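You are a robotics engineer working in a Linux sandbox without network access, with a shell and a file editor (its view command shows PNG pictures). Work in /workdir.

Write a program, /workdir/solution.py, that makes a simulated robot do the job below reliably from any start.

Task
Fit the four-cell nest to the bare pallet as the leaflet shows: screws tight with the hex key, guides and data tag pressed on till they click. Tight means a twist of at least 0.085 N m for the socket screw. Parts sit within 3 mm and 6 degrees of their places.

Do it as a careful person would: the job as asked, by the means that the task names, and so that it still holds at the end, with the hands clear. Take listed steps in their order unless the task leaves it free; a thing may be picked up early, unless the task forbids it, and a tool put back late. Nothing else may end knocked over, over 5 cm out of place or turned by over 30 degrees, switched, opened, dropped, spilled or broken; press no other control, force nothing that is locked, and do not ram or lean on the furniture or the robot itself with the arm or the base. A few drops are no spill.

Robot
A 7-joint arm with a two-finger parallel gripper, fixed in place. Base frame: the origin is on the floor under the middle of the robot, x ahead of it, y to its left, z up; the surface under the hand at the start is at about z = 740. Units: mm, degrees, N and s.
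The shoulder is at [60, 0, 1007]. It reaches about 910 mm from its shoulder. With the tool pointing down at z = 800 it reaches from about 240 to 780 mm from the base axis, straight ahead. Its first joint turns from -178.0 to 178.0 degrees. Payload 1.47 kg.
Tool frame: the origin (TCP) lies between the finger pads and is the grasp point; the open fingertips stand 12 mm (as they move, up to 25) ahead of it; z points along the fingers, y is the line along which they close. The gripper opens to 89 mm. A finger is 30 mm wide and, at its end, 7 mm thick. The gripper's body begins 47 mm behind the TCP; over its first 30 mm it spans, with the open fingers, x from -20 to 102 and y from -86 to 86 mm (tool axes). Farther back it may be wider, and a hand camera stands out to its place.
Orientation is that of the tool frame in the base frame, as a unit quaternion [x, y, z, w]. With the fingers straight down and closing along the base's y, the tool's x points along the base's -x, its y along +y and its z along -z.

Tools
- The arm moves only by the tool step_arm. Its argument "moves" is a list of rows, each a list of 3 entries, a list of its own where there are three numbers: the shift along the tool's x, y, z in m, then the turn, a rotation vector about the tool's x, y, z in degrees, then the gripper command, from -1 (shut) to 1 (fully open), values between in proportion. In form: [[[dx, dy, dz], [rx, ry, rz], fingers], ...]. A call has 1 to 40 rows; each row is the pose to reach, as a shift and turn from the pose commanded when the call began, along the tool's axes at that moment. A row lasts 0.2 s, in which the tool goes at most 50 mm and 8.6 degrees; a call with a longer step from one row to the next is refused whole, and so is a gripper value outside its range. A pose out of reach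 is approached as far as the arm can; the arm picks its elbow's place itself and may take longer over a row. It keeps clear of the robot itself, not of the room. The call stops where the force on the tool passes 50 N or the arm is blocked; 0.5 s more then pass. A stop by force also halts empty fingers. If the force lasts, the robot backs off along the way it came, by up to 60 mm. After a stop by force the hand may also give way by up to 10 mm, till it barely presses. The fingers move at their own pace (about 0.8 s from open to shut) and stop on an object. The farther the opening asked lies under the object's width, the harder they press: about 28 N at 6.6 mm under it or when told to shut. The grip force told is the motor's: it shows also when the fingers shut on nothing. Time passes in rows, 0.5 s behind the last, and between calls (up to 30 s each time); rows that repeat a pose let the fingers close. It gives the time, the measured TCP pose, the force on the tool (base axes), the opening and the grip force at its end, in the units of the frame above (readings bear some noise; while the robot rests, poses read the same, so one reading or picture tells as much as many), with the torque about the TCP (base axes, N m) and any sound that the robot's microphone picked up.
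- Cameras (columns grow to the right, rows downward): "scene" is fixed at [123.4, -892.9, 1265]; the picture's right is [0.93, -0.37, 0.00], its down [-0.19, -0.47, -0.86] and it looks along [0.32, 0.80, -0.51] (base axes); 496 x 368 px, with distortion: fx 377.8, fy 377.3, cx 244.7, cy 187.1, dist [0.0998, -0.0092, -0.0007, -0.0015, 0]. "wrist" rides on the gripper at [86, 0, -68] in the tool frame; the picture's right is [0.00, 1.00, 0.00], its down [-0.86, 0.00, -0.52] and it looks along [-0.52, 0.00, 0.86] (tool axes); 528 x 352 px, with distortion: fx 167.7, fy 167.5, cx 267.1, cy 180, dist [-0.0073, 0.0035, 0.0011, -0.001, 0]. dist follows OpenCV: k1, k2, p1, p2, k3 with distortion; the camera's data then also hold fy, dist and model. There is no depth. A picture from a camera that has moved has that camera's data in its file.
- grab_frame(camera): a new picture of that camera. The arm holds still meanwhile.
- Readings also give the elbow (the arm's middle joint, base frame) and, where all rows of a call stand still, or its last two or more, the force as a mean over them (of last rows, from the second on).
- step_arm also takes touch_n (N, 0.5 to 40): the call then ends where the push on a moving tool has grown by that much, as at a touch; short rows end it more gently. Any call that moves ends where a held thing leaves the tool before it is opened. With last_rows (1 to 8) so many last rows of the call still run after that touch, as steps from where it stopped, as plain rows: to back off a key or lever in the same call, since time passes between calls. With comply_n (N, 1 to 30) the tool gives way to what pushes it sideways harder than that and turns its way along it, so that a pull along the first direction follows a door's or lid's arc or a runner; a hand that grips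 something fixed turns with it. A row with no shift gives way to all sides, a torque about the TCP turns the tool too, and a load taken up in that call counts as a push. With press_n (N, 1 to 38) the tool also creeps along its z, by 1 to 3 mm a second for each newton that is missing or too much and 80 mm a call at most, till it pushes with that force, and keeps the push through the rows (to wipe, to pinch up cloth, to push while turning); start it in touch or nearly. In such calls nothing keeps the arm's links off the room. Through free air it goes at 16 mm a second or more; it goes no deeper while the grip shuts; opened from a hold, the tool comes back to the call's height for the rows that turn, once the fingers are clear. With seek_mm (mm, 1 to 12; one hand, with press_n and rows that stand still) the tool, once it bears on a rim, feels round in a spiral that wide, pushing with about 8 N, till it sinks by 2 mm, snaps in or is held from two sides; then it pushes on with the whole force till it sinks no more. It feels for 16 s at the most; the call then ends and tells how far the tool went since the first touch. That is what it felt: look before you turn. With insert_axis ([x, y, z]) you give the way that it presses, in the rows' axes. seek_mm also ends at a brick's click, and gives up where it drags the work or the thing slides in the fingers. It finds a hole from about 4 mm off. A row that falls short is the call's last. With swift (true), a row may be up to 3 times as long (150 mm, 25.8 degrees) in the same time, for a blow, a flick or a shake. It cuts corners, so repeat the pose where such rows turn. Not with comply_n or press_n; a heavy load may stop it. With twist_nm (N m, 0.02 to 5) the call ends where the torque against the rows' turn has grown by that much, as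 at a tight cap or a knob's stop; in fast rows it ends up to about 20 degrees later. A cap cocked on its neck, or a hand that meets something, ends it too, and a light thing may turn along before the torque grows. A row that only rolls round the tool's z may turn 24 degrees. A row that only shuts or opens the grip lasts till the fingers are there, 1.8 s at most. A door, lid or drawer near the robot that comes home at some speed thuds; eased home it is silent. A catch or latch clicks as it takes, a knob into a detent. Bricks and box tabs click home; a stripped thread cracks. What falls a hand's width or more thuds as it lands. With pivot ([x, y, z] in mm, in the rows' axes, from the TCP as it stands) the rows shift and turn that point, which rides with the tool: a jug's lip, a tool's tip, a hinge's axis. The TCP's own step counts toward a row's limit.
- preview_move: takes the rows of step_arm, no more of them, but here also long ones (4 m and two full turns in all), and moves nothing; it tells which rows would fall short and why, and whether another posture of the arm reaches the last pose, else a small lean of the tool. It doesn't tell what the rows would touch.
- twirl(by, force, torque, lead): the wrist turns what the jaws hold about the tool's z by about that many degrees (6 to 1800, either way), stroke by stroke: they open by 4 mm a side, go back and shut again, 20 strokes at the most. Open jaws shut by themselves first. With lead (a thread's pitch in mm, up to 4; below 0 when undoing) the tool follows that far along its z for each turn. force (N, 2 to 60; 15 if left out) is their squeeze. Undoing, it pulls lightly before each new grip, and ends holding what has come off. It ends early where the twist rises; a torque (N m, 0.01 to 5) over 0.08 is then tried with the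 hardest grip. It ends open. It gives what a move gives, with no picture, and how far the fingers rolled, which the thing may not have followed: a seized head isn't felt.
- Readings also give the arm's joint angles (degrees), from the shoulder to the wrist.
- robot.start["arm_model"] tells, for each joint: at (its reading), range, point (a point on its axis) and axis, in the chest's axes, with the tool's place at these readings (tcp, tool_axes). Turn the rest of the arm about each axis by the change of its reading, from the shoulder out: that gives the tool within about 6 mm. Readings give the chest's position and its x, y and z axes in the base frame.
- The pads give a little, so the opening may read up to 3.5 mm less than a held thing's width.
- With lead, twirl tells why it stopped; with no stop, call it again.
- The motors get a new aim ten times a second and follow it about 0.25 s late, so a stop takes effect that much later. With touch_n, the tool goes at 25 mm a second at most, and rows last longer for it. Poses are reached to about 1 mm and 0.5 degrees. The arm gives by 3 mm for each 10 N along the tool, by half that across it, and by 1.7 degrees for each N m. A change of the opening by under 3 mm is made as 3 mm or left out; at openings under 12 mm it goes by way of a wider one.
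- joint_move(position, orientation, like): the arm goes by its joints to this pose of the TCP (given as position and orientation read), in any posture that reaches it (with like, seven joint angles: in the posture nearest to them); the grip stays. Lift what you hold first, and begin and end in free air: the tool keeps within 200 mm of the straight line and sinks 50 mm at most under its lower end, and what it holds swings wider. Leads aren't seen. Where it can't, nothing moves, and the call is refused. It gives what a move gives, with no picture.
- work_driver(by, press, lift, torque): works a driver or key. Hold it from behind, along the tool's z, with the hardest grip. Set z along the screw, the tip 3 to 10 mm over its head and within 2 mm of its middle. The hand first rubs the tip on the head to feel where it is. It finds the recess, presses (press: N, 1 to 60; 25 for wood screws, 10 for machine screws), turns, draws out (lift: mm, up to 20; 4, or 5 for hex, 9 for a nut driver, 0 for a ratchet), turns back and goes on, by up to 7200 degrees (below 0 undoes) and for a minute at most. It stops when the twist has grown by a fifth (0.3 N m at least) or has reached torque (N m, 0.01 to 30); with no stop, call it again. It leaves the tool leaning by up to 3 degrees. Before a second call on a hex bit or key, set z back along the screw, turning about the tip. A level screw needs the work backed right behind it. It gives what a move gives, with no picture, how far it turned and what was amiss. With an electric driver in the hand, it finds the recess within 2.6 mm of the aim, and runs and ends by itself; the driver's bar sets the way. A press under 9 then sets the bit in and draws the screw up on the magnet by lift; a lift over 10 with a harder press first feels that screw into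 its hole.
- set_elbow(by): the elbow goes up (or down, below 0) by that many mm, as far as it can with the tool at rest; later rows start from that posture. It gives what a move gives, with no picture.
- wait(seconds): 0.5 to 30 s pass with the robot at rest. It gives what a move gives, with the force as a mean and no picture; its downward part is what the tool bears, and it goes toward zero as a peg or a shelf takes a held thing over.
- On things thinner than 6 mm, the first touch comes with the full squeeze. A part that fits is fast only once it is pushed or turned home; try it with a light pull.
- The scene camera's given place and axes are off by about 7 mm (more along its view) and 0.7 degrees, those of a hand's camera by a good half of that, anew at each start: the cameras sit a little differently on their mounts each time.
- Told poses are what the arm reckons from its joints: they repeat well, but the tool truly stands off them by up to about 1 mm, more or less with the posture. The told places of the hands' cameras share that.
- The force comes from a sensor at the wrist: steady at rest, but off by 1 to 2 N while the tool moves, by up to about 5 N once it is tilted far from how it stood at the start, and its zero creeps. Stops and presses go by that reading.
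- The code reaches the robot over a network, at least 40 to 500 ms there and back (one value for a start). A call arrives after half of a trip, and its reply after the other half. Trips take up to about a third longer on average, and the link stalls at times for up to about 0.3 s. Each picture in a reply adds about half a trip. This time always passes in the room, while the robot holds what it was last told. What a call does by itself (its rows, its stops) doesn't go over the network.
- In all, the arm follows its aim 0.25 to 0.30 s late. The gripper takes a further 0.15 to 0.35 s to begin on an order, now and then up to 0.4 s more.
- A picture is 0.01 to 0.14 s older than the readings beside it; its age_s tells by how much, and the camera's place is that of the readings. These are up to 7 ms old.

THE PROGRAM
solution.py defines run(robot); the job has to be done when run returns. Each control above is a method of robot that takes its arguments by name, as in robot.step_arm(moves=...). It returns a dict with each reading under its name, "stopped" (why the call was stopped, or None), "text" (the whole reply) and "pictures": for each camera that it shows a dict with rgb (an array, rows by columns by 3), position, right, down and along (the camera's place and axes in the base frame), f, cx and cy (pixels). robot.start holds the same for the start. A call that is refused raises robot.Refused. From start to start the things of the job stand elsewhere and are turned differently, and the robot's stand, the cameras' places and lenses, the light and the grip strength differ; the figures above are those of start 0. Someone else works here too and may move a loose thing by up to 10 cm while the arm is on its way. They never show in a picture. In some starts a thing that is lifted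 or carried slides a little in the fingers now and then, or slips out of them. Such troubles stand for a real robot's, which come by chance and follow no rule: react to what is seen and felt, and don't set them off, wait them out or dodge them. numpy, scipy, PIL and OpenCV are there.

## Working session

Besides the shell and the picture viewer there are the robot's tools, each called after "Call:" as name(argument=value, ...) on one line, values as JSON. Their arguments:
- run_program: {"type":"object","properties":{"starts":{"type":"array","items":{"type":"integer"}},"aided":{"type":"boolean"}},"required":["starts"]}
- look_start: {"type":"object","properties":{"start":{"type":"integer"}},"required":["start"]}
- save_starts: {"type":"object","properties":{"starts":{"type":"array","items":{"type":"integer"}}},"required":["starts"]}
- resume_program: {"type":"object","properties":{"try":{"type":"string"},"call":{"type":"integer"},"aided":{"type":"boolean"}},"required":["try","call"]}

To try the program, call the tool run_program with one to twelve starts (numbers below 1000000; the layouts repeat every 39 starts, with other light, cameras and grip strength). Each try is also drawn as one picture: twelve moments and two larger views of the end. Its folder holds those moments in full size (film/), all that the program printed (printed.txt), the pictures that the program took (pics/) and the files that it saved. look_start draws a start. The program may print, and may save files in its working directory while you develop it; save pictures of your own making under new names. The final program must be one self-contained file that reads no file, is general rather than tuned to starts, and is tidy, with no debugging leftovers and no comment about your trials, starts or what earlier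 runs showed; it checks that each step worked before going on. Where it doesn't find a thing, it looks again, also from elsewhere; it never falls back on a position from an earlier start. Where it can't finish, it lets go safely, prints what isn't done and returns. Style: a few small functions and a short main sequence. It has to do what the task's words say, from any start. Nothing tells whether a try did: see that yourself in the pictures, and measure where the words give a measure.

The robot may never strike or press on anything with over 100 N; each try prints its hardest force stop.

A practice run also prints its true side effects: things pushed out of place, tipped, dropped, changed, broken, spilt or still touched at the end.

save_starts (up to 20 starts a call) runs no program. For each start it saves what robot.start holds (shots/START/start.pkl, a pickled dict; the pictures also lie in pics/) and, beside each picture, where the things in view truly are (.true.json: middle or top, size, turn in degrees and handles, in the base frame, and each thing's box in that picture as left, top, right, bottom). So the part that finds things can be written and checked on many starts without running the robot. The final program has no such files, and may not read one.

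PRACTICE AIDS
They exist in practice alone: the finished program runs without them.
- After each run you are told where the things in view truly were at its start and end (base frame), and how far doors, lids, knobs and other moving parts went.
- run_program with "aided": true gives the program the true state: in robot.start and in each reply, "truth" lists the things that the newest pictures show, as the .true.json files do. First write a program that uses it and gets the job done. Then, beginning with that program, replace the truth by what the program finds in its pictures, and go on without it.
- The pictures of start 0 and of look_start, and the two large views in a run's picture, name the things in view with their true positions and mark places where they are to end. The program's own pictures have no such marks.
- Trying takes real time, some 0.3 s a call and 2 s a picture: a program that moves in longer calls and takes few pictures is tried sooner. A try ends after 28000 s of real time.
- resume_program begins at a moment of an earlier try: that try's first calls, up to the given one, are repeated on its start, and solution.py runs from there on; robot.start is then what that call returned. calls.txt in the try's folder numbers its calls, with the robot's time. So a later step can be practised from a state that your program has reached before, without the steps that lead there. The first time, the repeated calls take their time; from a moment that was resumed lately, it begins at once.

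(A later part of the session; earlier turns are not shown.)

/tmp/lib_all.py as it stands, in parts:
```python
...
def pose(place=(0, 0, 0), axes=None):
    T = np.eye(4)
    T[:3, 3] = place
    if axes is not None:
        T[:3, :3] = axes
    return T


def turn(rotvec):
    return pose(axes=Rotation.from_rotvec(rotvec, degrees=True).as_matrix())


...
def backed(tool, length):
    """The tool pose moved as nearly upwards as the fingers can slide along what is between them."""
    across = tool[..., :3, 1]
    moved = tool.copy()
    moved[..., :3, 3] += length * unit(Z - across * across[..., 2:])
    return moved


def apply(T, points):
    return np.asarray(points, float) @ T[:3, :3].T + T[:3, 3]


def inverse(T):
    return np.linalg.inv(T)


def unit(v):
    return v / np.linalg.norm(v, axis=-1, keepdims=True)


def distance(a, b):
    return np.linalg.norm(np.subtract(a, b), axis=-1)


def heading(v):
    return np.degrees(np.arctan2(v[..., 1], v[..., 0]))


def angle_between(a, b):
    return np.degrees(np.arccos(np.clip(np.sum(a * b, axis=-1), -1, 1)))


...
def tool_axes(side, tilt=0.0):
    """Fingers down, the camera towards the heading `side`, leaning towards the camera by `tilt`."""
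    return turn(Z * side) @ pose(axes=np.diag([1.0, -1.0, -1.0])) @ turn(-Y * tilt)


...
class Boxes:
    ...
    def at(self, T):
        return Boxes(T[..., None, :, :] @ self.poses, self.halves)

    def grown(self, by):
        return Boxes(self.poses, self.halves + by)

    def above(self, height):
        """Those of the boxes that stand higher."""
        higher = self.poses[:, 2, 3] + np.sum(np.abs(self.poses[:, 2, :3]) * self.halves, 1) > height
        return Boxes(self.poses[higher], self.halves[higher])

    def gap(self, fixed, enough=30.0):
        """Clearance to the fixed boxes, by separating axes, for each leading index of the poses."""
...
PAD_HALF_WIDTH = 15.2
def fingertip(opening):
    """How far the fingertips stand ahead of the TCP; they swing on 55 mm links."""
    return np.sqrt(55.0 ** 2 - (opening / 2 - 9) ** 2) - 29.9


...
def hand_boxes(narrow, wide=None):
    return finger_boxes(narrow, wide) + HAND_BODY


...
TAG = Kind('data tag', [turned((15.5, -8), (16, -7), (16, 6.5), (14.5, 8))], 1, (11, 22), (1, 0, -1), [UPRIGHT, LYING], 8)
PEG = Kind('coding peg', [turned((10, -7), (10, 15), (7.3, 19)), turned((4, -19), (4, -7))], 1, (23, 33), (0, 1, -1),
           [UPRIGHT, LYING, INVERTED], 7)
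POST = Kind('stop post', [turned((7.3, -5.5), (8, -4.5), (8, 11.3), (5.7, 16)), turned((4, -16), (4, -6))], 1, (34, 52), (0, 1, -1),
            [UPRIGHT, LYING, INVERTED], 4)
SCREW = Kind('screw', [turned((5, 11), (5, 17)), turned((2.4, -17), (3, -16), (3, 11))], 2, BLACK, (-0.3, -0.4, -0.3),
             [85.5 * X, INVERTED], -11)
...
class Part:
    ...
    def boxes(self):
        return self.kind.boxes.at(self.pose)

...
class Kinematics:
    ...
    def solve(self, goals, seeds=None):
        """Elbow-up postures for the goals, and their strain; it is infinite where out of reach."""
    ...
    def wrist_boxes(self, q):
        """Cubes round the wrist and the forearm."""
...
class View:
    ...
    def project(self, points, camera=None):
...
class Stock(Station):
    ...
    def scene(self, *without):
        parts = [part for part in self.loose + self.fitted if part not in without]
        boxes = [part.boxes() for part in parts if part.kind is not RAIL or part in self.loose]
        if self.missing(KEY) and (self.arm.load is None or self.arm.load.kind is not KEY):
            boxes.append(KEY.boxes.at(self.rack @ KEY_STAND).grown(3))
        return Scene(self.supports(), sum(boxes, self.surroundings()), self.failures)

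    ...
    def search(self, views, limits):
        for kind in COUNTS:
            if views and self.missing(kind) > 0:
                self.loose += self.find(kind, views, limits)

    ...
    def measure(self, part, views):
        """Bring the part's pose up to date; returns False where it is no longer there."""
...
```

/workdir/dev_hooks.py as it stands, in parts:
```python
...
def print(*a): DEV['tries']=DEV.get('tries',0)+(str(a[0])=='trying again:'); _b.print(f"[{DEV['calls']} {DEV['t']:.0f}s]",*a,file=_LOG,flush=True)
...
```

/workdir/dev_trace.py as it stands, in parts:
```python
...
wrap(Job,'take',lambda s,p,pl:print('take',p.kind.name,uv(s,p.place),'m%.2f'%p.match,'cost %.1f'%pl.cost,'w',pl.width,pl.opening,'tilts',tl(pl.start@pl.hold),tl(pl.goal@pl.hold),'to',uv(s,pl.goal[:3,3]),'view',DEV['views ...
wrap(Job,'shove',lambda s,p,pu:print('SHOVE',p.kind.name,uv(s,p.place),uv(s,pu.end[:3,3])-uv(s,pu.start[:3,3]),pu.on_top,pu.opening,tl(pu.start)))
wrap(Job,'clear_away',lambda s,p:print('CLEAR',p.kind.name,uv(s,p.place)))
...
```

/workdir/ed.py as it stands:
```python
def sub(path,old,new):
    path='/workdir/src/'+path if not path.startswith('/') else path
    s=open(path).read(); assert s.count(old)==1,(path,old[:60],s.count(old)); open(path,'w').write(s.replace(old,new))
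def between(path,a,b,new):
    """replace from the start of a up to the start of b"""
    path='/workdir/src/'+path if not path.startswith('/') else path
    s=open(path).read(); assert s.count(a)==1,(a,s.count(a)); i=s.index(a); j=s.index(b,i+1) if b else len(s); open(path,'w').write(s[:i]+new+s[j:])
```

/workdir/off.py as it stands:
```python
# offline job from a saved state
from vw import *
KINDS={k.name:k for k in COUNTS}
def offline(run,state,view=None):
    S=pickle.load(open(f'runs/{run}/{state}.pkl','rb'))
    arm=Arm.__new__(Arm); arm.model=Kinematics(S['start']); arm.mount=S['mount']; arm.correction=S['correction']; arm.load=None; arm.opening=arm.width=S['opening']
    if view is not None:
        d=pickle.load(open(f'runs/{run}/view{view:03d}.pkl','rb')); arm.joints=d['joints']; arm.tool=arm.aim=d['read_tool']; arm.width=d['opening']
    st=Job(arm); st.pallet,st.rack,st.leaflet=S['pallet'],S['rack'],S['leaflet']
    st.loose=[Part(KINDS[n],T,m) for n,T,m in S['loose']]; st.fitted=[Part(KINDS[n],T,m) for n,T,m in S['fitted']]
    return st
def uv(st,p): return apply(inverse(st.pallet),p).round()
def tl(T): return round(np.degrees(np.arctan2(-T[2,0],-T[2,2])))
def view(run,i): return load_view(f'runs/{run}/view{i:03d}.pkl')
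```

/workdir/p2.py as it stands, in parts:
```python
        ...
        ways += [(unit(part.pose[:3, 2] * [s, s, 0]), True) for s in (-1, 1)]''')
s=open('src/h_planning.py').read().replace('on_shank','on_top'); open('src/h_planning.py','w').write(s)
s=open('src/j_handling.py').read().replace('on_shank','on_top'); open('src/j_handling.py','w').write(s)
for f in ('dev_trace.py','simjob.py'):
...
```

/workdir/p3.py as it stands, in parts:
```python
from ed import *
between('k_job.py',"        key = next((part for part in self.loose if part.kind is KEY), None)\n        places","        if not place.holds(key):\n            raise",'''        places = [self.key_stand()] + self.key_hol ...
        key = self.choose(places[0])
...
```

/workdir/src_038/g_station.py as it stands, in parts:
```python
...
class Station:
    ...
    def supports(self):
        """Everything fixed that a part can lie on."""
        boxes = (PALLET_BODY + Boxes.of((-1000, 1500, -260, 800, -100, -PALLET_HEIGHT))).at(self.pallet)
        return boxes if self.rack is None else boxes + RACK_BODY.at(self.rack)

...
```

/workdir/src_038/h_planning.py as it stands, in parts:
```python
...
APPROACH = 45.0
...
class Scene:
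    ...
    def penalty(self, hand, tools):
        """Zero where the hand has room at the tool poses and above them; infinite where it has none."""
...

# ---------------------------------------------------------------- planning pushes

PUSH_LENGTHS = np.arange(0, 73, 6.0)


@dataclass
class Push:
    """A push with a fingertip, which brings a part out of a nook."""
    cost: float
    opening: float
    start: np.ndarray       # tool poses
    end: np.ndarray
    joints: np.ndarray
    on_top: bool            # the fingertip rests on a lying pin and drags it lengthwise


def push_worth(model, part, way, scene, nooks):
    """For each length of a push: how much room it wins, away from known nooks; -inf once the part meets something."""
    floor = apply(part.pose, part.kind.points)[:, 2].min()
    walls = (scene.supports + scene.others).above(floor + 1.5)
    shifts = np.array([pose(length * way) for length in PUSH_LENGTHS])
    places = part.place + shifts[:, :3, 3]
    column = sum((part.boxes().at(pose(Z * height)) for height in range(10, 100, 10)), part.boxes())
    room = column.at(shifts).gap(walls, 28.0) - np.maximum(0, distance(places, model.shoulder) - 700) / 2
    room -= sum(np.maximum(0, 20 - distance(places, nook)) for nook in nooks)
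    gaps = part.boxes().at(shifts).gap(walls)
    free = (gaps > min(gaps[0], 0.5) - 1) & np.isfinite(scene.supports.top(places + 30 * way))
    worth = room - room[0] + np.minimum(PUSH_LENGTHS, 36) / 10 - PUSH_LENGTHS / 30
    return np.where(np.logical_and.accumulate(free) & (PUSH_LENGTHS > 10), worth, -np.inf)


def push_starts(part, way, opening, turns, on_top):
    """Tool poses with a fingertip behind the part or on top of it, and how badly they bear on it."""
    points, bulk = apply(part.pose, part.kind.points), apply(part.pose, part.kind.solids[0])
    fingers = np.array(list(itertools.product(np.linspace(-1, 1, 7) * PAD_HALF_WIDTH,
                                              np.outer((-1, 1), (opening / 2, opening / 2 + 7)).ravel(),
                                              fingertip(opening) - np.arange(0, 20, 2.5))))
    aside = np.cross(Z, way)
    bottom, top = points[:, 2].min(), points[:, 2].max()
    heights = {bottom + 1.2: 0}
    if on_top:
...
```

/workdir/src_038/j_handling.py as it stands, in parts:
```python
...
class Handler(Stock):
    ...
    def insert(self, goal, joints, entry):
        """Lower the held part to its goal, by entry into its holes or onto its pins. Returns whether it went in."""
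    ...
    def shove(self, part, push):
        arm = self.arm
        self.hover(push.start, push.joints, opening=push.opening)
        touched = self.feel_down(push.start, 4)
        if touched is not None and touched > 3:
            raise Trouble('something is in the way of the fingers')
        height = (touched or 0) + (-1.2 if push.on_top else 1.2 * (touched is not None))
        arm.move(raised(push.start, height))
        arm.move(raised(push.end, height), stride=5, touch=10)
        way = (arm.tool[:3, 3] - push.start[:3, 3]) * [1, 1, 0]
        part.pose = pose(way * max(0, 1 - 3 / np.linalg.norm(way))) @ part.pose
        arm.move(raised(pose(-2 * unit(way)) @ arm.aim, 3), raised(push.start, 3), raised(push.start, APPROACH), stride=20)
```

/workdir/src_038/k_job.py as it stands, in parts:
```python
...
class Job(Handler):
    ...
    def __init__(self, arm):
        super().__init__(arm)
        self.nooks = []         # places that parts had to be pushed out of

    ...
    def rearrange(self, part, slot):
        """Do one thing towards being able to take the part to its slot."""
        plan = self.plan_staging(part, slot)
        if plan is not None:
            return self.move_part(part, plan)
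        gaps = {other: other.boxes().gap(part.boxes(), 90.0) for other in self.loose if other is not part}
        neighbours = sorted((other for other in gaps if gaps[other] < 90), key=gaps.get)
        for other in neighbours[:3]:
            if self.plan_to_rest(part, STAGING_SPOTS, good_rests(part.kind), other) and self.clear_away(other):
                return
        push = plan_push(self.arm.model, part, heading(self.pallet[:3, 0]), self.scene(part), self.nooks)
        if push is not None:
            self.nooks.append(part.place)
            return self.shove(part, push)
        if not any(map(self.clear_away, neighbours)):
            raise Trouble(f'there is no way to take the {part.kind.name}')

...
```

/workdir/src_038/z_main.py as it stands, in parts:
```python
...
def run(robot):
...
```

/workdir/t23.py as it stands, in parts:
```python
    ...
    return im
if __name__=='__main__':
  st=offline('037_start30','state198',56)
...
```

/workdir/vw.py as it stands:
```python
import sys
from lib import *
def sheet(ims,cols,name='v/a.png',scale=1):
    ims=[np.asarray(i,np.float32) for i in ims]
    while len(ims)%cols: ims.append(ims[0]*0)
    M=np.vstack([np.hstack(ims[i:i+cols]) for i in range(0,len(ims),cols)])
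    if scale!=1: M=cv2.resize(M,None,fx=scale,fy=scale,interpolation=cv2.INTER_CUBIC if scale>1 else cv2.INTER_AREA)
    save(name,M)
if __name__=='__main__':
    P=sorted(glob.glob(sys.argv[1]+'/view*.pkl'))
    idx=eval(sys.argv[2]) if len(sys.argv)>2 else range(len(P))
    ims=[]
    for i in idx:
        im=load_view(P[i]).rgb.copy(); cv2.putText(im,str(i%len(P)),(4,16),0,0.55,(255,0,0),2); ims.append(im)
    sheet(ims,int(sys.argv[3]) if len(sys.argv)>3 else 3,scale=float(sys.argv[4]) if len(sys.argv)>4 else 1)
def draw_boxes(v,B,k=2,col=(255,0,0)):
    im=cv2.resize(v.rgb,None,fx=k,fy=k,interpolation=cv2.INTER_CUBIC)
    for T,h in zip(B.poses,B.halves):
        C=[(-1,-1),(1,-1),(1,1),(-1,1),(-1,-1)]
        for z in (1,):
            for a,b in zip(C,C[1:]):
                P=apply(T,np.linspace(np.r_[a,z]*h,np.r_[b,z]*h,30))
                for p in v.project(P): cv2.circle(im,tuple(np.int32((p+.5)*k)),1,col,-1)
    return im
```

```bash
cd /workdir; cat > t30.py <<'E'
from off import *
ims=[]
def crop(run,i,state,kind,r=55):
    st=offline(run,state,i); v=view(run,i)
    d=pickle.load(open(f'runs/{run}/view{i:03d}.pkl','rb'))
    TT=[t for t in d['truth'] if t['name']==kind and t['centre'][2]<765]
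    t=min(TT,key=lambda t:distance(t['centre'],v.tool[:3,3]))
    p=v.project(np.array([t['centre']],float))[0].astype(int)
    print(run,i,uv(st,t['centre']),t['yaw']-heading(st.pallet[:3,0]),t['tilt'])
    im=np.pad(v.rgb,((r,r),(r,r),(0,0)))[p[1]:p[1]+2*r,p[0]:p[0]+2*r]
    return cv2.resize(im,None,fx=3,fy=3,interpolation=cv2.INTER_CUBIC)
for a in (('038_start12',38,'state151','socket screw'),('038_start12',39,'state151','socket screw'),('038_start31',39,'state145','socket screw'),('038_start31',41,'state145','socket screw')):
    ims.append(crop(*a))
import os
print(os.listdir('runs/038_start21')[:0],sorted(glob.glob('runs/038_start21/state*')),sorted(glob.glob('runs/038_start33/state*')))
for run in('038_start21','038_start33'):
  print([(i,pickle.load(open(p,'rb'))['call']) for i,p in enumerate(sorted(glob.glob(f'runs/{run}/view*.pkl'))) if (run[-2:]=='21' and 40<i<52) or i>137 and i<146])
sheet(ims,4)
E
python3 t30.py
```

```text
038_start12 38 [236. -46. -26.] 11.899108064848349 85
038_start12 39 [236. -46. -26.] 11.899108064848349 85
038_start31 39 [257. -22. -24.] 186.95494746628208 76
038_start31 41 [237. -17. -26.] 7.954947466282071 85
[] ['runs/038_start21/state.pkl', 'runs/038_start21/state110.pkl', 'runs/038_start21/state135.pkl', 'runs/038_start21/state186.pkl', 'runs/038_start21/state56.pkl', 'runs/038_start21/state83.pkl'] ['runs/038_start33/state.pkl', 'runs/038_start33/state102.pkl', 'runs/038_start33/state143.pkl', 'runs/038_start33/state182.pkl', 'runs/038_start33/state229.pkl', 'runs/038_start33/state314.pkl', 'runs/038_start33/state363.pkl', 'runs/038_start33/state421.pkl', 'runs/038_start33/state484.pkl', 'runs/038_start33/state494.pkl', 'runs/038_start33/state53.pkl', 'runs/038_start33/state548.pkl', 'runs/038_start33/state600.pkl', 'runs/038_start33/state622.pkl',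 'runs/038_start33/state646.pkl', 'runs/038_start33/state669.pkl', 'runs/038_start33/state695.pkl', 'runs/038_start33/state77.pkl']
[(41, 164), (42, 166), (43, 170), (44, 179), (45, 186), (46, 189), (47, 191), (48, 205), (49, 207), (50, 220), (51, 222)]
[(138, 698), (139, 700), (140, 712), (141, 714), (142, 716), (143, 718), (144, 720), (145, 722)]
```

View /workdir/v/a.png

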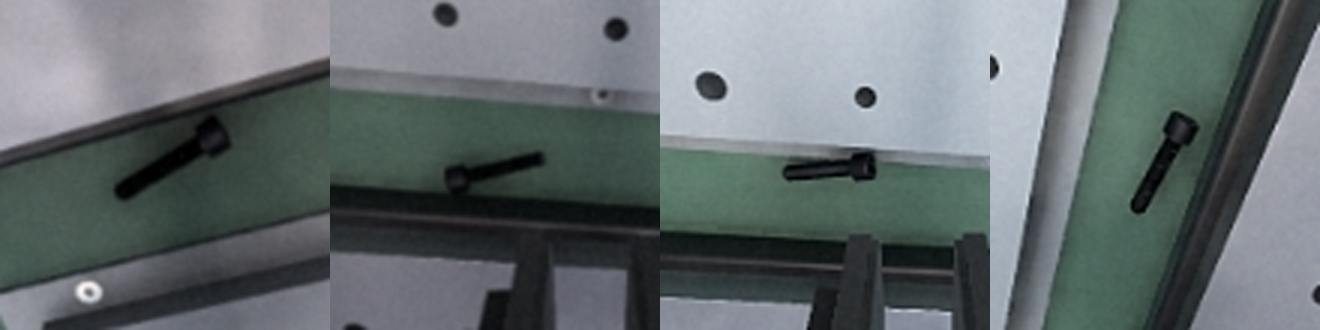

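```bash
cd /workdir; cat ed.py; python3 - <<'E'
import re
s=open('src/h_planning.py').read()
i=s.index('# ---------------------------------------------------------------- planning pushes')
s=s[:i]+'''# ---------------------------------------------------------------- planning pushes

PUSH_LENGTHS = np.r_[0:48:6, 48:170:12].astype(float)


@dataclass
class Push:
    """A push with a fingertip, which brings a part out of a nook."""
    cost: float
    origin: np.ndarray      # where the part lies
    way: np.ndarray
    opening: float
    start: np.ndarray       # tool poses
    end: np.ndarray
    joints: np.ndarray
    on_shank: bool          # the fingertip draws a screw along by the underside of its head


def push_worth(model, part, way, scene, earlier):
    """For each length of a push: how much room it wins, away from where earlier pushes began.

    It is -inf once the part meets something, or a part that can roll off comes near an edge.
    """
    floor = apply(part.pose, part.kind.points)[:, 2].min()
    walls = (scene.supports + scene.others).above(floor + 1.5)
    shifts = np.array([pose(length * way) for length in PUSH_LENGTHS])
    places = part.place + shifts[:, :3, 3]
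    column = sum((part.boxes().at(pose(Z * height)) for height in range(10, 100, 10)), part.boxes())
    gaps = part.boxes().at(shifts).gap(walls, 24.0)
    room = 0.8 * gaps + 0.2 * column.at(shifts).gap(walls, 28.0).clip(0)
    room -= np.maximum(0, distance(places, model.shoulder) - 700) / 2
    room -= sum(np.maximum(0, 10 - distance(places, push.origin) / 2) for push in earlier) * (PUSH_LENGTHS > 0)
    rolls = part.kind in (POST, PEG, TAG) and abs(part.pose[2, 2]) < 0.5
    free = (gaps > min(gaps[0], 0.5) - 1) & (scene.supports.top(places + 30 * way) > floor - (2 if rolls else 35))
    worth = room - room[0] + np.minimum(PUSH_LENGTHS, 24) / 8 - PUSH_LENGTHS / (8 if rolls else 25)
    return np.where(np.logical_and.accumulate(free) & (PUSH_LENGTHS > 10), worth, -np.inf)


def push_starts(part, way, opening, turns, on_shank):
    """Tool poses with a fingertip behind the part or on a screw's shank, their costs, and how far they keep the part."""
    points, bulk = apply(part.pose, part.kind.points), apply(part.pose, part.kind.solids[0])
    fingers = np.array(list(itertools.product(np.linspace(-1, 1, 13) * PAD_HALF_WIDTH,
                                              np.outer((-1, 1), opening / 2 + np.array([0, 3.5, 7])).ravel(),
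                                              fingertip(opening) - np.arange(0, 20, 2.5))))
    aside = np.cross(Z, way)
    bottom, top = points[:, 2].min(), points[:, 2].max()
    aim, rear = (part.place + bulk.mean(0)) / 2, (points @ way).min() - 2.5
    heights = {bottom + 1.2: 0}
    if on_shank:
        aim = apply(part.pose, (0, 0, 6))
        rear, heights = aim @ way, {aim[2] + 3: 1}
    elif part.kind is SCREW and part.pose[2, 2] < -0.85:
        heights = {top - 7: 0}
    elif part.kind is SCREW and bulk[:, 2].min() > bottom + 2:
        heights[bulk[:, 2].min() + 1.2] = 0.5
    elif part.kind is not SCREW and top - bottom < 24:
        heights[top - 4] = 3
    starts = []
    for T, height in itertools.product(turns, heights):
        tip = apply(T, fingers)
        tip -= tip[:, 2].min() * Z
        low = tip[tip[:, 2] < (1.5 if on_shank else 5)]
        front = (tip[tip[:, 2] < (4 if on_shank else 9)] @ way).max()
        face = low[low @ way > (low @ way).max() - 2] @ aside
        for offset in np.linspace((low @ aside).min() + 1, (low @ aside).max() - 1, 9):
            lag = front - (low[np.abs(low @ aside - offset) < 2.5] @ way).max(initial=-np.inf)
            margin = max(0, min(offset - face.min(), face.max() - offset))
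            place = (aim @ aside - offset) * aside + (rear - front) * way + (height - apply(T, fingers)[:, 2].min()) * Z
            if lag < (3 if on_shank else 8):
                starts.append((pose(place) @ T, heights[height] + 8 / (2 + margin), 30 + 16 * margin))
    return map(np.array, zip(*starts))


def plan_push(model, part, yaw, scene, earlier):
    """The push that gives the part most room, or None. Edges near by are taken to run along yaw."""
    sides = yaw + np.arange(0, 360, 22.5)
    ways = [(turn(Z * side)[:3, 0], False) for side in sides]
    if part.kind is SCREW and abs(part.pose[2, 2]) < 0.5:
        ways.append((unit(part.pose[:3, 2] * [1, 1, 0]), True))
    in_vain = [push.way for push in earlier if distance(push.origin, part.place) < 8]
    worths = [push_worth(model, part, way, scene, earlier) - 6 * sum(way @ other > 0.95 for other in in_vain) for way, _ in ways]
    best, limit, obstacles = None, np.inf, scene.supports + scene.others
    for k in sorted(range(len(ways)), key=lambda k: -worths[k].max()):
        way, on_shank = ways[k]
        for opening, rolls in ((0, (0,)), (50, (-16, 16))):
            if 2 - worths[k].max() + opening / 50 >= limit:
                break
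            turns = [tool_axes(side, tilt) @ turn(X * roll) for side in [*sides, *heading(way) + np.arange(0, 360, 90) * on_shank]
                     for tilt in (0, -25, 25, -40, -55) for roll in rolls]
            hand = hand_boxes(opening)
            tools, costs, keeps = push_starts(part, way, opening, turns, on_shank)
            costs += scene.penalty(hand, tools) + opening / 50 + angle_between(tools[:, :3, 2], -Z) / 25
            costs += np.random.uniform(0, len(in_vain), len(costs))
            good = np.argsort(costs)[:min(200, np.isfinite(costs).sum())]
            if len(good):
                tools, costs = tools[good], costs[good]
                paths = np.array([pose((length + 3) * way) for length in PUSH_LENGTHS]) @ tools[:, None]
                free = hand.at(paths.reshape(-1, 4, 4)).gap(obstacles.grown([1, 1, 0]), 1.0).reshape(paths.shape[:2]) > 0
                worth = np.where(np.logical_and.accumulate(free, 1) & (PUSH_LENGTHS <= keeps[good, None]), worths[k], -np.inf)
                ends = paths[np.arange(len(paths)), worth.argmax(1)]
                joints, strain = model.solve(backed(tools, APPROACH))
                costs += strain + model.solve(tools, joints)[1] + model.solve(ends, joints)[1] - worth.max(1)
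                costs[model.wrist_boxes(joints).gap(obstacles, 80.0) < 10] = np.inf
                i = costs.argmin()
                if costs[i] < limit:
                    limit, best = costs[i], Push(costs[i], part.place, way, opening, tools[i], ends[i], joints[i], on_shank)
    return best

'''
open('src/h_planning.py','w').write(s)
E
python3 - <<'E'
import sys; sys.path.insert(0,'/workdir')
from ed import *
sub('j_handling.py',"height = (touched or 0) + (-1.2 if push.on_top else 1.2 * (touched is not None))","height = 0 if touched is None else touched + 1.2")
sub('k_job.py',"self.nooks = []         # places that parts had to be pushed out of","self.pushes = []")
sub('k_job.py',"self.scene(part), self.nooks)","self.scene(part), self.pushes)")
sub('k_job.py',"self.nooks.append(part.place)","self.pushes.append(push)")
E
sed -i 's/pu.on_top/pu.on_shank/' dev_trace.py; diff <(grep -A14 "def shove" src_037/j_handling.py) <(grep -A14 "def shove" src/j_handling.py); cat lib.py | head -30; grep -n "def surroundings" -A14 src/g_station.py
```

```text
def sub(path,old,new):
    path='/workdir/src/'+path if not path.startswith('/') else path
    s=open(path).read(); assert s.count(old)==1,(path,old[:60],s.count(old)); open(path,'w').write(s.replace(old,new))
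def between(path,a,b,new):
    """replace from the start of a up to the start of b"""
    path='/workdir/src/'+path if not path.startswith('/') else path
    s=open(path).read(); assert s.count(a)==1,(a,s.count(a)); i=s.index(a); j=s.index(b,i+1) if b else len(s); open(path,'w').write(s[:i]+new+s[j:])
7c7
<         height = (touched or 0) + (-1.2 if push.on_shank else 1.2 * (touched is not None))
---
>         height = 0 if touched is None else touched + 1.2
import glob
exec(compile(''.join(open(f).read() for f in sorted(glob.glob('/workdir/src/[a-y]_*.py'))),'/tmp/lib_all.py','exec'))
open('/tmp/lib_all.py','w').write(''.join(open(f).read() for f in sorted(glob.glob('/workdir/src/[a-y]_*.py'))))
import pickle, json, time
np.set_printoptions(precision=2,suppress=True,linewidth=170)
def save(n,rgb): cv2.imwrite(n,np.clip(rgb,0,255).astype(np.uint8)[...,::-1])

def load_view(path,mount=None,correction=None):
    d=pickle.load(open(path,'rb'))
    v=View.__new__(View); v.rgb=d['rgb'].astype(np.float32); v.told=v.camera=d['told']; v.focal=d['focal']; v.centre=d['centre']; v.distortion=d['distortion']; v.opening=d['opening']; v.images={}; v.smooth=cv2.GaussianBlur(v.rgb,(0,0),0.55)
    v.read_tool=d['read_tool']; v.truth=d['truth']; v.path=path; v.call=d['call']
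    return v.locate(d['mount'] if mount is None else mount, d['correction'] if correction is None else correction)
def load_run(run):
    S=pickle.load(open(f'{run}/state.pkl','rb'))
    V=[load_view(p,S['mount'],S['correction']) for p in sorted(glob.glob(f'{run}/view*.pkl'))]
    return S,V
34:    def surroundings(self):
35-        """Everything else that is fixed, and the room that is not the robot's."""
36-        beyond = Boxes.of((-900, -680, -400, 800, -30, 800), (600, 1500, -260, 800, -30, 110), (-900, 900, 560, 800, -30, 800))
37-        if self.leaflet is None:
38-            leaflet = Boxes.of((-330, 330, 0, 100, 0, 330)).at(self.pallet @ pose((0, 135, -30)) @ turn(-X * 25))
39-        else:
40-            leaflet = LEAFLET_BOXES.at(self.leaflet)
41-        return self.robot_boxes + (PALLET_PINS + beyond).at(self.pallet) + leaflet
42-
43-    def ground(self, x0, x1, y0, y1):
44-        """A map of points on the bench and on what is fixed to it, between limits in the pallet's frame."""
45-        x, y = np.meshgrid(np.arange(x0, x1, CELL), np.arange(y0, y1, CELL))
46-        points = apply(self.pallet, np.stack([x, y, 0 * x], -1))
47-        points[..., 2] = np.maximum(self.supports().top(points), self.bench_top)
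48-        return points
```

```bash
cd /workdir; python3 - <<'E'
import sys; sys.path.insert(0,'/workdir')
from ed import *
sub('j_handling.py',"height = 0 if touched is None else touched + 1.2","height = (touched or 0) + (-1.2 if push.on_shank else 1.2 * (touched is not None))")
E
cat > t31.py <<'E'
from off import *
import re
def case(run,call):
    states=sorted([int(re.findall(r'state(\d+)',p)[0]) for p in glob.glob(f'runs/{run}/state[0-9]*.pkl')])
    s=max([x for x in states if x<=call],default='')
    P=sorted(glob.glob(f'runs/{run}/view*.pkl')); calls=[pickle.load(open(p,'rb'))['call'] for p in P]
    i=max(k for k,c in enumerate(calls) if c<=call)
    return offline(run,f'state{s}',i),[view(run,i-1),view(run,i)]
def draw(st,p,pu,name):
    k=2.0; c=apply(inverse(st.pallet),p.place); im=np.full((520,400,3),255,np.uint8)
    def px(P): q=apply(inverse(st.pallet),P); return np.int32(np.c_[200+(q[:,0]-c[0])*k,260-(q[:,1]-c[1])*k])
    def poly(P,col,w=1): cv2.polylines(im,[cv2.convexHull(px(P))],True,col,w)
    B=st.obstacles(p)
    for T,h in zip(B.poses,B.halves):
        if h.max()<250: poly(apply(T,np.array(list(itertools.product((-1,1),repeat=3)))*h),(0,0,0))
    for S in p.kind.solids: poly(apply(p.pose,S),(255,0,0))
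    if pu:
      for T,col in((pu.start,(0,150,0)),(pu.end,(0,0,255))):
        for s in(-1,1):
            poly(apply(T,list(itertools.product((-15.2,15.2),(s*pu.opening/2,s*(pu.opening/2+7)),(fingertip(pu.opening),fingertip(pu.opening)-6)))),col)
    cv2.putText(im,name,(4,16),0,0.5,(255,0,255),1)
    return im
if __name__=='__main__':
  ims=[]
  for run in sorted(glob.glob('runs/03[478]_start*')):
    run=run[5:]; last=None; n=0
    for l in open(f'runs/{run}/log.txt'):
        m=re.match(r'\[(\d+) .*SHOVE (.*?) \[(.*?)\]',l)
        if not m: continue
        at=np.array(m[3].split(),float)
        if last is not None and distance(at,last)<14 or n>=2: continue
        last=at; n+=1
        if len(sys.argv)>1 and not re.search(sys.argv[1],run): continue
        st,V=case(run,int(m[1])); kind=KINDS[m[2]]; place=apply(st.pallet,at)
        ps=[q for q in st.loose if q.kind is kind]
        if not ps: continue
        p=min(ps,key=lambda q:distance(q.place,place)); p.pose=pose(place,p.pose[:3,:3])
        ok=st.measure(p,V); t=time.time()
        pu=plan_push(st.arm.model,p,heading(st.pallet[:3,0]),st.scene(p),[])
        print(run,m[1],kind.name,ok,uv(st,p.place),(inverse(st.pallet)@p.pose)[:3,2],'->',pu and (uv(st,pu.end[:3,3])-uv(st,pu.start[:3,3]),pu.on_shank,pu.opening,tl(pu.start),round(pu.cost,1)),'%.0fs'%(time.time()-t),flush=True)
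        ims.append(draw(st,p,pu,run))
  sheet(ims,5,scale=0.8)
E
timeout 560 python3 t31.py
```

```text
034_start15 128 screw True [363. -53. -22.] [0.27 0.96 0.08] -> (array([10., 37.,  0.]), True, 0, -55, np.float64(-4.3)) 2s
034_start20 135 screw True [252. -93. -26.] [0.07 0.99 0.08] -> (array([  0., -63.,   0.]), False, 0, 0, np.float64(-12.2)) 1s
034_start21 170 screw True [366.  11. -22.] [ 0.06 -1.    0.08] -> (array([  3., -39.,   0.]), True, 50, -56, np.float64(3.7)) 1s
037_start24 129 screw True [255. -88. -23.] [ 0.49 -0.84  0.23] -> (array([  0., -75.,   0.]), False, 0, 0, np.float64(-23.0)) 1s
037_start26 143 screw True [267. -54. -22.] [-0.12 -0.99  0.08] -> (array([  0., -87.,   0.]), False, 50, 0, np.float64(-9.4)) 2s
037_start29 146 screw True [361. -70. -21.] [0.27 0.96 0.1 ] -> (array([14., 50.,  0.]), True, 0, -55, np.float64(-7.0)) 1s
037_start30 248 hex key False [245. -73.  23.] [ 0. -0.  1.] -> (array([  0., -63.,   0.]), False, 0, 0, np.float64(-6.8)) 1s
037_start30 260 hex key False [ 248. -122.   23.] [ 0. -0.  1.] -> (array([  0., -21.,   0.]), False, 0, 0, np.float64(-13.4)) 1s
037_start31 152 screw True [257. -21. -23.] [ 0.3  -0.93  0.24] -> (array([   0., -135.,    0.]), False, 0, 0, np.float64(-21.0)) 1s
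038_start12 157 screw True [235. -45. -26.] [-0.31  0.95  0.08] -> (array([ 0., 27.,  0.]), False, 0, 0, np.float64(1.5)) 1s
038_start21 191 screw True [366.  11. -22.] [ 0.06 -1.    0.08] -> (array([  3., -39.,   0.]), True, 50, -56, np.float64(3.8)) 1s
038_start21 302 screw True [365.  -3. -22.] [ 0.14 -0.99  0.08] -> (array([  4., -26.,   0.]), True, 0, -55, np.float64(-0.5)) 2s
038_start31 151 screw True [257. -22. -23.] [ 0.29 -0.93  0.24] -> (array([   0., -135.,    0.]), False, 0, 0, np.float64(-21.0)) 1s
038_start31 162 screw True [236. -17. -26.] [-0.17 -0.98  0.08] -> (array([   0., -159.,    0.]), False, 0, 0, np.float64(-14.8)) 0s
038_start33 700 coding peg True [371. -22. -16.] [-0.08  1.    0.  ] -> (array([15.,  0.,  0.]), False, 0, 0, np.float64(-0.9)) 4s
038_start37 177 screw True [266.  -1. -22.] [-0.1  -0.99  0.08] -> (array([-11., -99.,   0.]), True, 0, 0, np.float64(-5.0)) 2s
```

View /workdir/v/a.png

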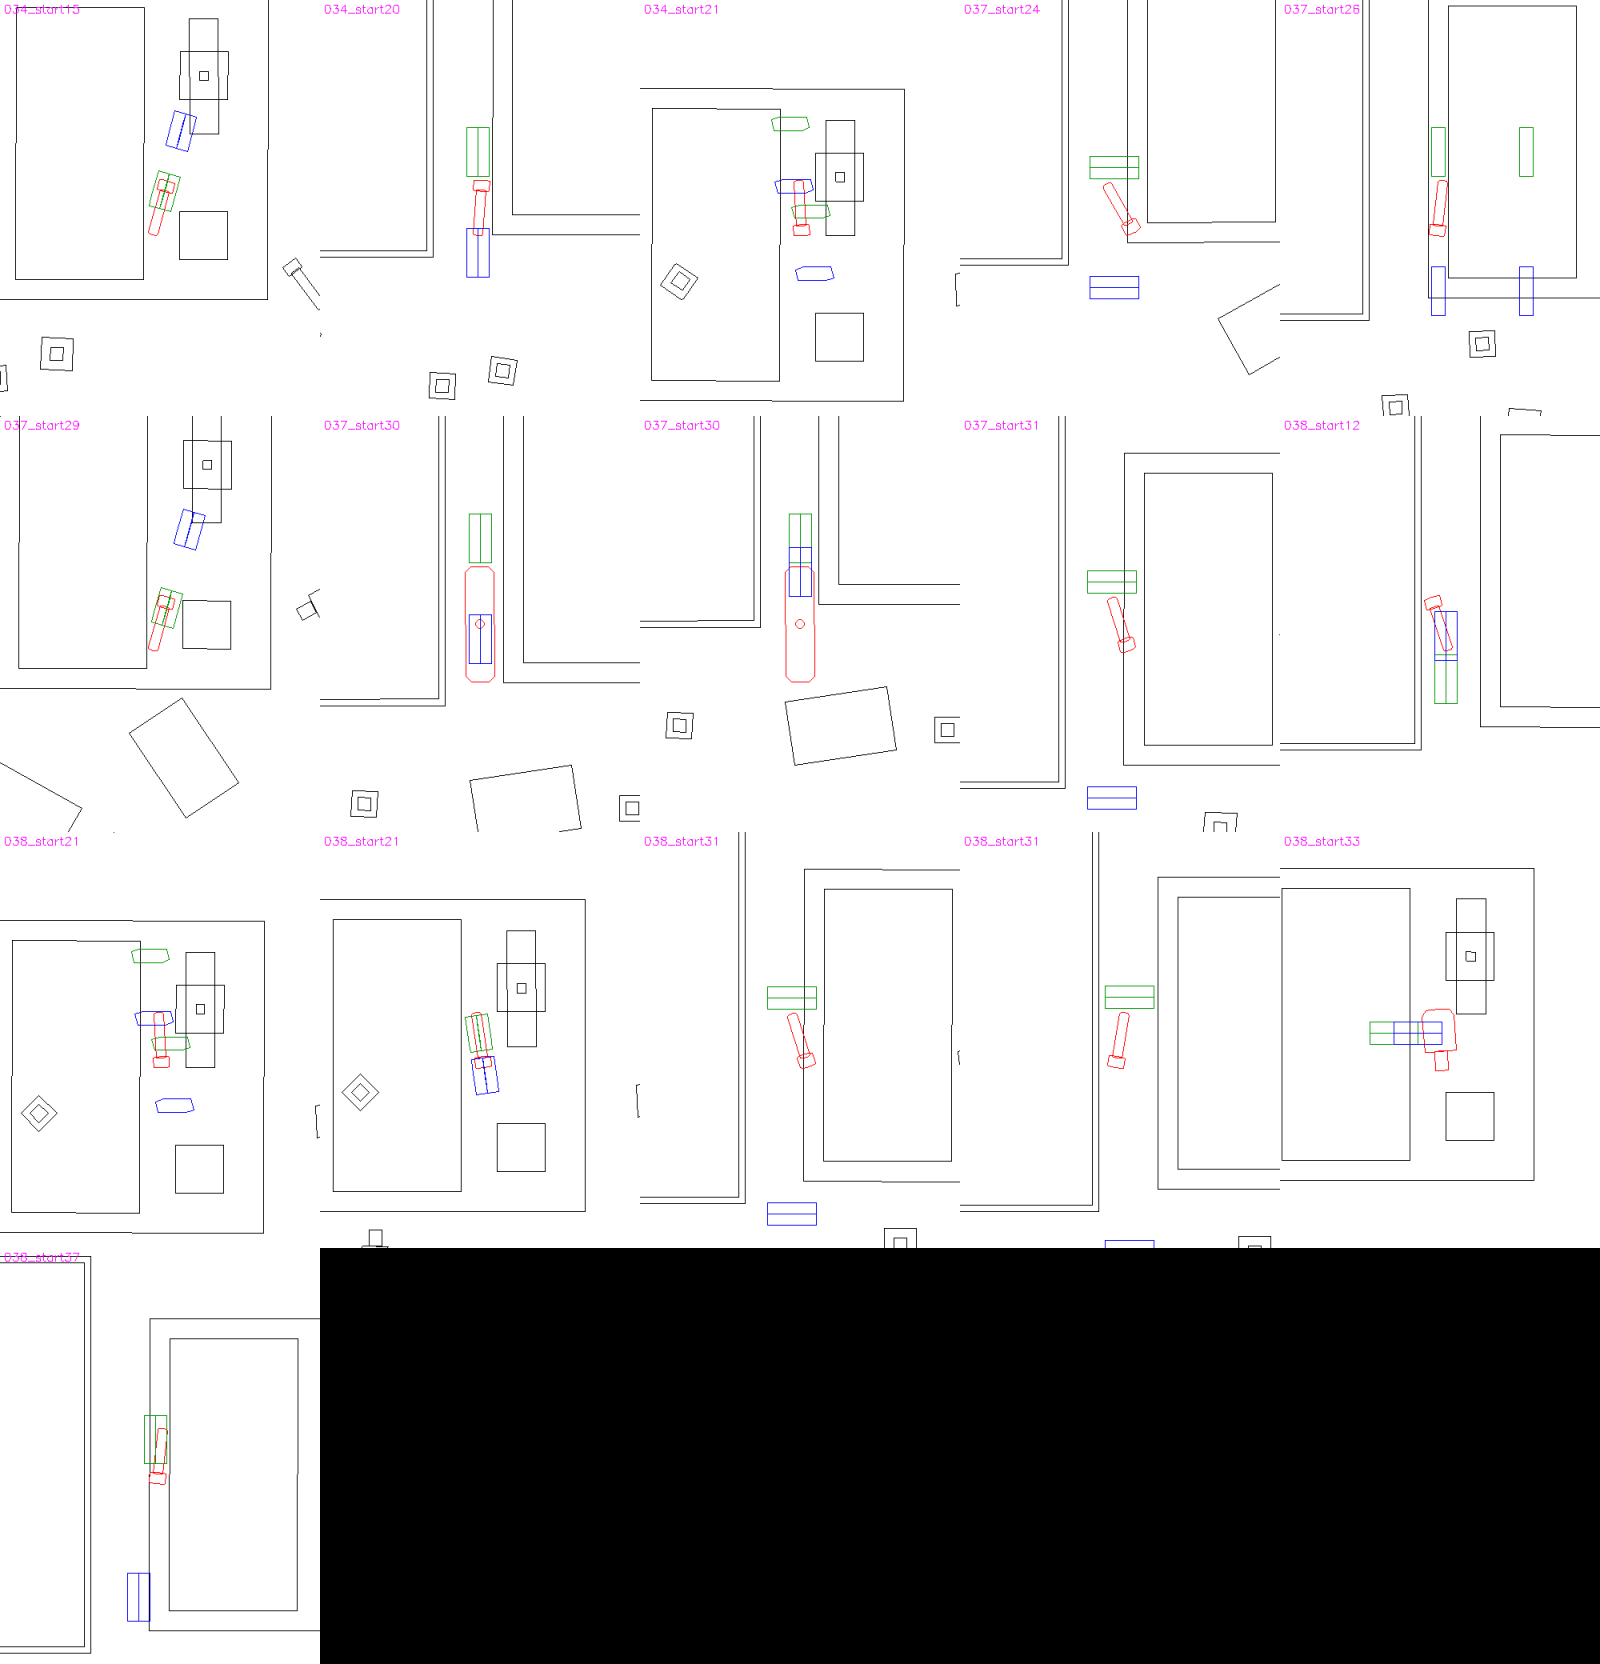

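```bash
cd /workdir; python3 - <<'E'
import sys; sys.path.insert(0,'/workdir')
from ed import *
between('h_planning.py','def push_starts(','def plan_push(','''def push_levels(part):
    """The heights at which a fingertip can get behind a part, with their costs."""
    bottom, top = np.sort(apply(part.pose, part.kind.points)[:, 2])[[0, -1]]
    ledge = apply(part.pose, part.kind.solids[0])[:, 2].min()
    if part.kind is not SCREW:
        return [(bottom + 1.2, 0)] + [(top - 4, 3)] * int(top - bottom < 24)
    return [(top - 7, 0)] if part.pose[2, 2] < -0.85 else [(bottom + 1.2, 0)] + [(ledge + 1.2, 0.5)] * int(ledge > bottom + 2)


def push_starts(part, way, opening, turns, on_shank):
    """Tool poses with a fingertip behind the part or on a screw's shank, their costs, and how far they keep the part."""
    aside, points = np.cross(Z, way), apply(part.pose, part.kind.points)
    if on_shank:
        rear = middle = apply(part.pose, (0, 0, 6))
        levels = [(rear[2] + 3, 1)]
    else:
        rear = points[points @ way < (points @ way).min() + 1].mean(0) - 3 * way
        middle, levels = apply(part.pose, part.kind.solids[0].mean(0) / 2), push_levels(part)
    fingers = np.array(list(itertools.product(np.linspace(-1, 1, 13) * PAD_HALF_WIDTH,
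                                              np.outer((-1, 1), opening / 2 + np.array([0, 3.5, 7])).ravel(),
                                              fingertip(opening) - np.arange(0, 20, 2.5))))
    starts = []
    for T in turns:
        ahead, across, up = (apply(T, fingers) @ np.c_[way, aside, Z]).T
        low, rim = (up < up.min() + rise for rise in ((1.5, 4) if on_shank else (5, 9)))
        face = across[low & (ahead > ahead[low].max() - 2)]
        for offset in np.arange(face.min() + 1, face.max(), 1.5) if np.ptp(face) > 2 else face[:1]:
            spots = offset + np.array([0, (middle - rear) @ aside])
            margin = max(0, min(spots.min() - face.min(), face.max() - spots.max()))
            shift = rear * [1, 1, 0] - offset * aside - ahead[rim].max() * way
            starts += [(pose(shift + (level - up.min()) * Z) @ T, cost + 8 / (2 + margin), 30 + 24 * margin) for level, cost in levels]
    return map(np.array, zip(*starts))


''')
E
timeout 560 python3 t31.py
```

```text
034_start15 128 screw True [363. -53. -22.] [0.27 0.96 0.08] -> (array([10., 38.,  0.]), True, 0, -40, np.float64(-4.8)) 1s
034_start20 135 screw True [252. -93. -26.] [0.07 0.99 0.08] -> (array([  0., -63.,   0.]), False, 0, 0, np.float64(-12.2)) 1s
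034_start21 170 screw True [366.  11. -22.] [ 0.06 -1.    0.08] -> (array([  3., -39.,   0.]), True, 50, -56, np.float64(1.5)) 1s
037_start24 129 screw True [255. -88. -23.] [ 0.49 -0.84  0.23] -> (array([  0., -75.,   0.]), False, 0, 0, np.float64(-23.0)) 1s
037_start26 143 screw True [267. -54. -22.] [-0.12 -0.99  0.08] -> (array([-10., -86.,   0.]), True, 0, 0, np.float64(-12.8)) 1s
037_start29 146 screw True [361. -70. -21.] [0.27 0.96 0.1 ] -> (array([14., 49.,  0.]), True, 0, -25, np.float64(-7.6)) 1s
037_start30 248 hex key False [245. -73.  23.] [ 0. -0.  1.] -> (array([  0., -63.,   0.]), False, 0, 0, np.float64(-6.8)) 1s
037_start30 260 hex key False [ 248. -122.   23.] [ 0. -0.  1.] -> (array([  0., -21.,   0.]), False, 0, 0, np.float64(-13.5)) 1s
037_start31 152 screw True [257. -21. -23.] [ 0.3  -0.93  0.24] -> (array([   0., -135.,    0.]), False, 0, 0, np.float64(-21.0)) 1s
038_start12 157 screw True [235. -45. -26.] [-0.31  0.95  0.08] -> (array([   0., -123.,    0.]), False, 0, 0, np.float64(-19.2)) 0s
038_start21 191 screw True [366.  11. -22.] [ 0.06 -1.    0.08] -> (array([  3., -39.,   0.]), True, 50, -56, np.float64(1.6)) 1s
038_start21 302 screw True [365.  -3. -22.] [ 0.14 -0.99  0.08] -> (array([  4., -26.,   0.]), True, 0, -55, np.float64(-0.5)) 1s
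038_start31 151 screw True [257. -22. -23.] [ 0.29 -0.93  0.24] -> (array([   0., -135.,    0.]), False, 0, 0, np.float64(-21.0)) 1s
038_start31 162 screw True [236. -17. -26.] [-0.17 -0.98  0.08] -> (array([   0., -159.,    0.]), False, 0, 0, np.float64(-14.8)) 0s
038_start33 700 coding peg True [371. -22. -16.] [-0.08  1.    0.  ] -> (array([15.,  0.,  0.]), False, 0, 0, np.float64(0.4)) 3s
038_start37 177 screw True [266.  -1. -22.] [-0.1  -0.99  0.08] -> (array([  0., 123.,   0.]), False, 0, 0, np.float64(-19.2)) 0s
```

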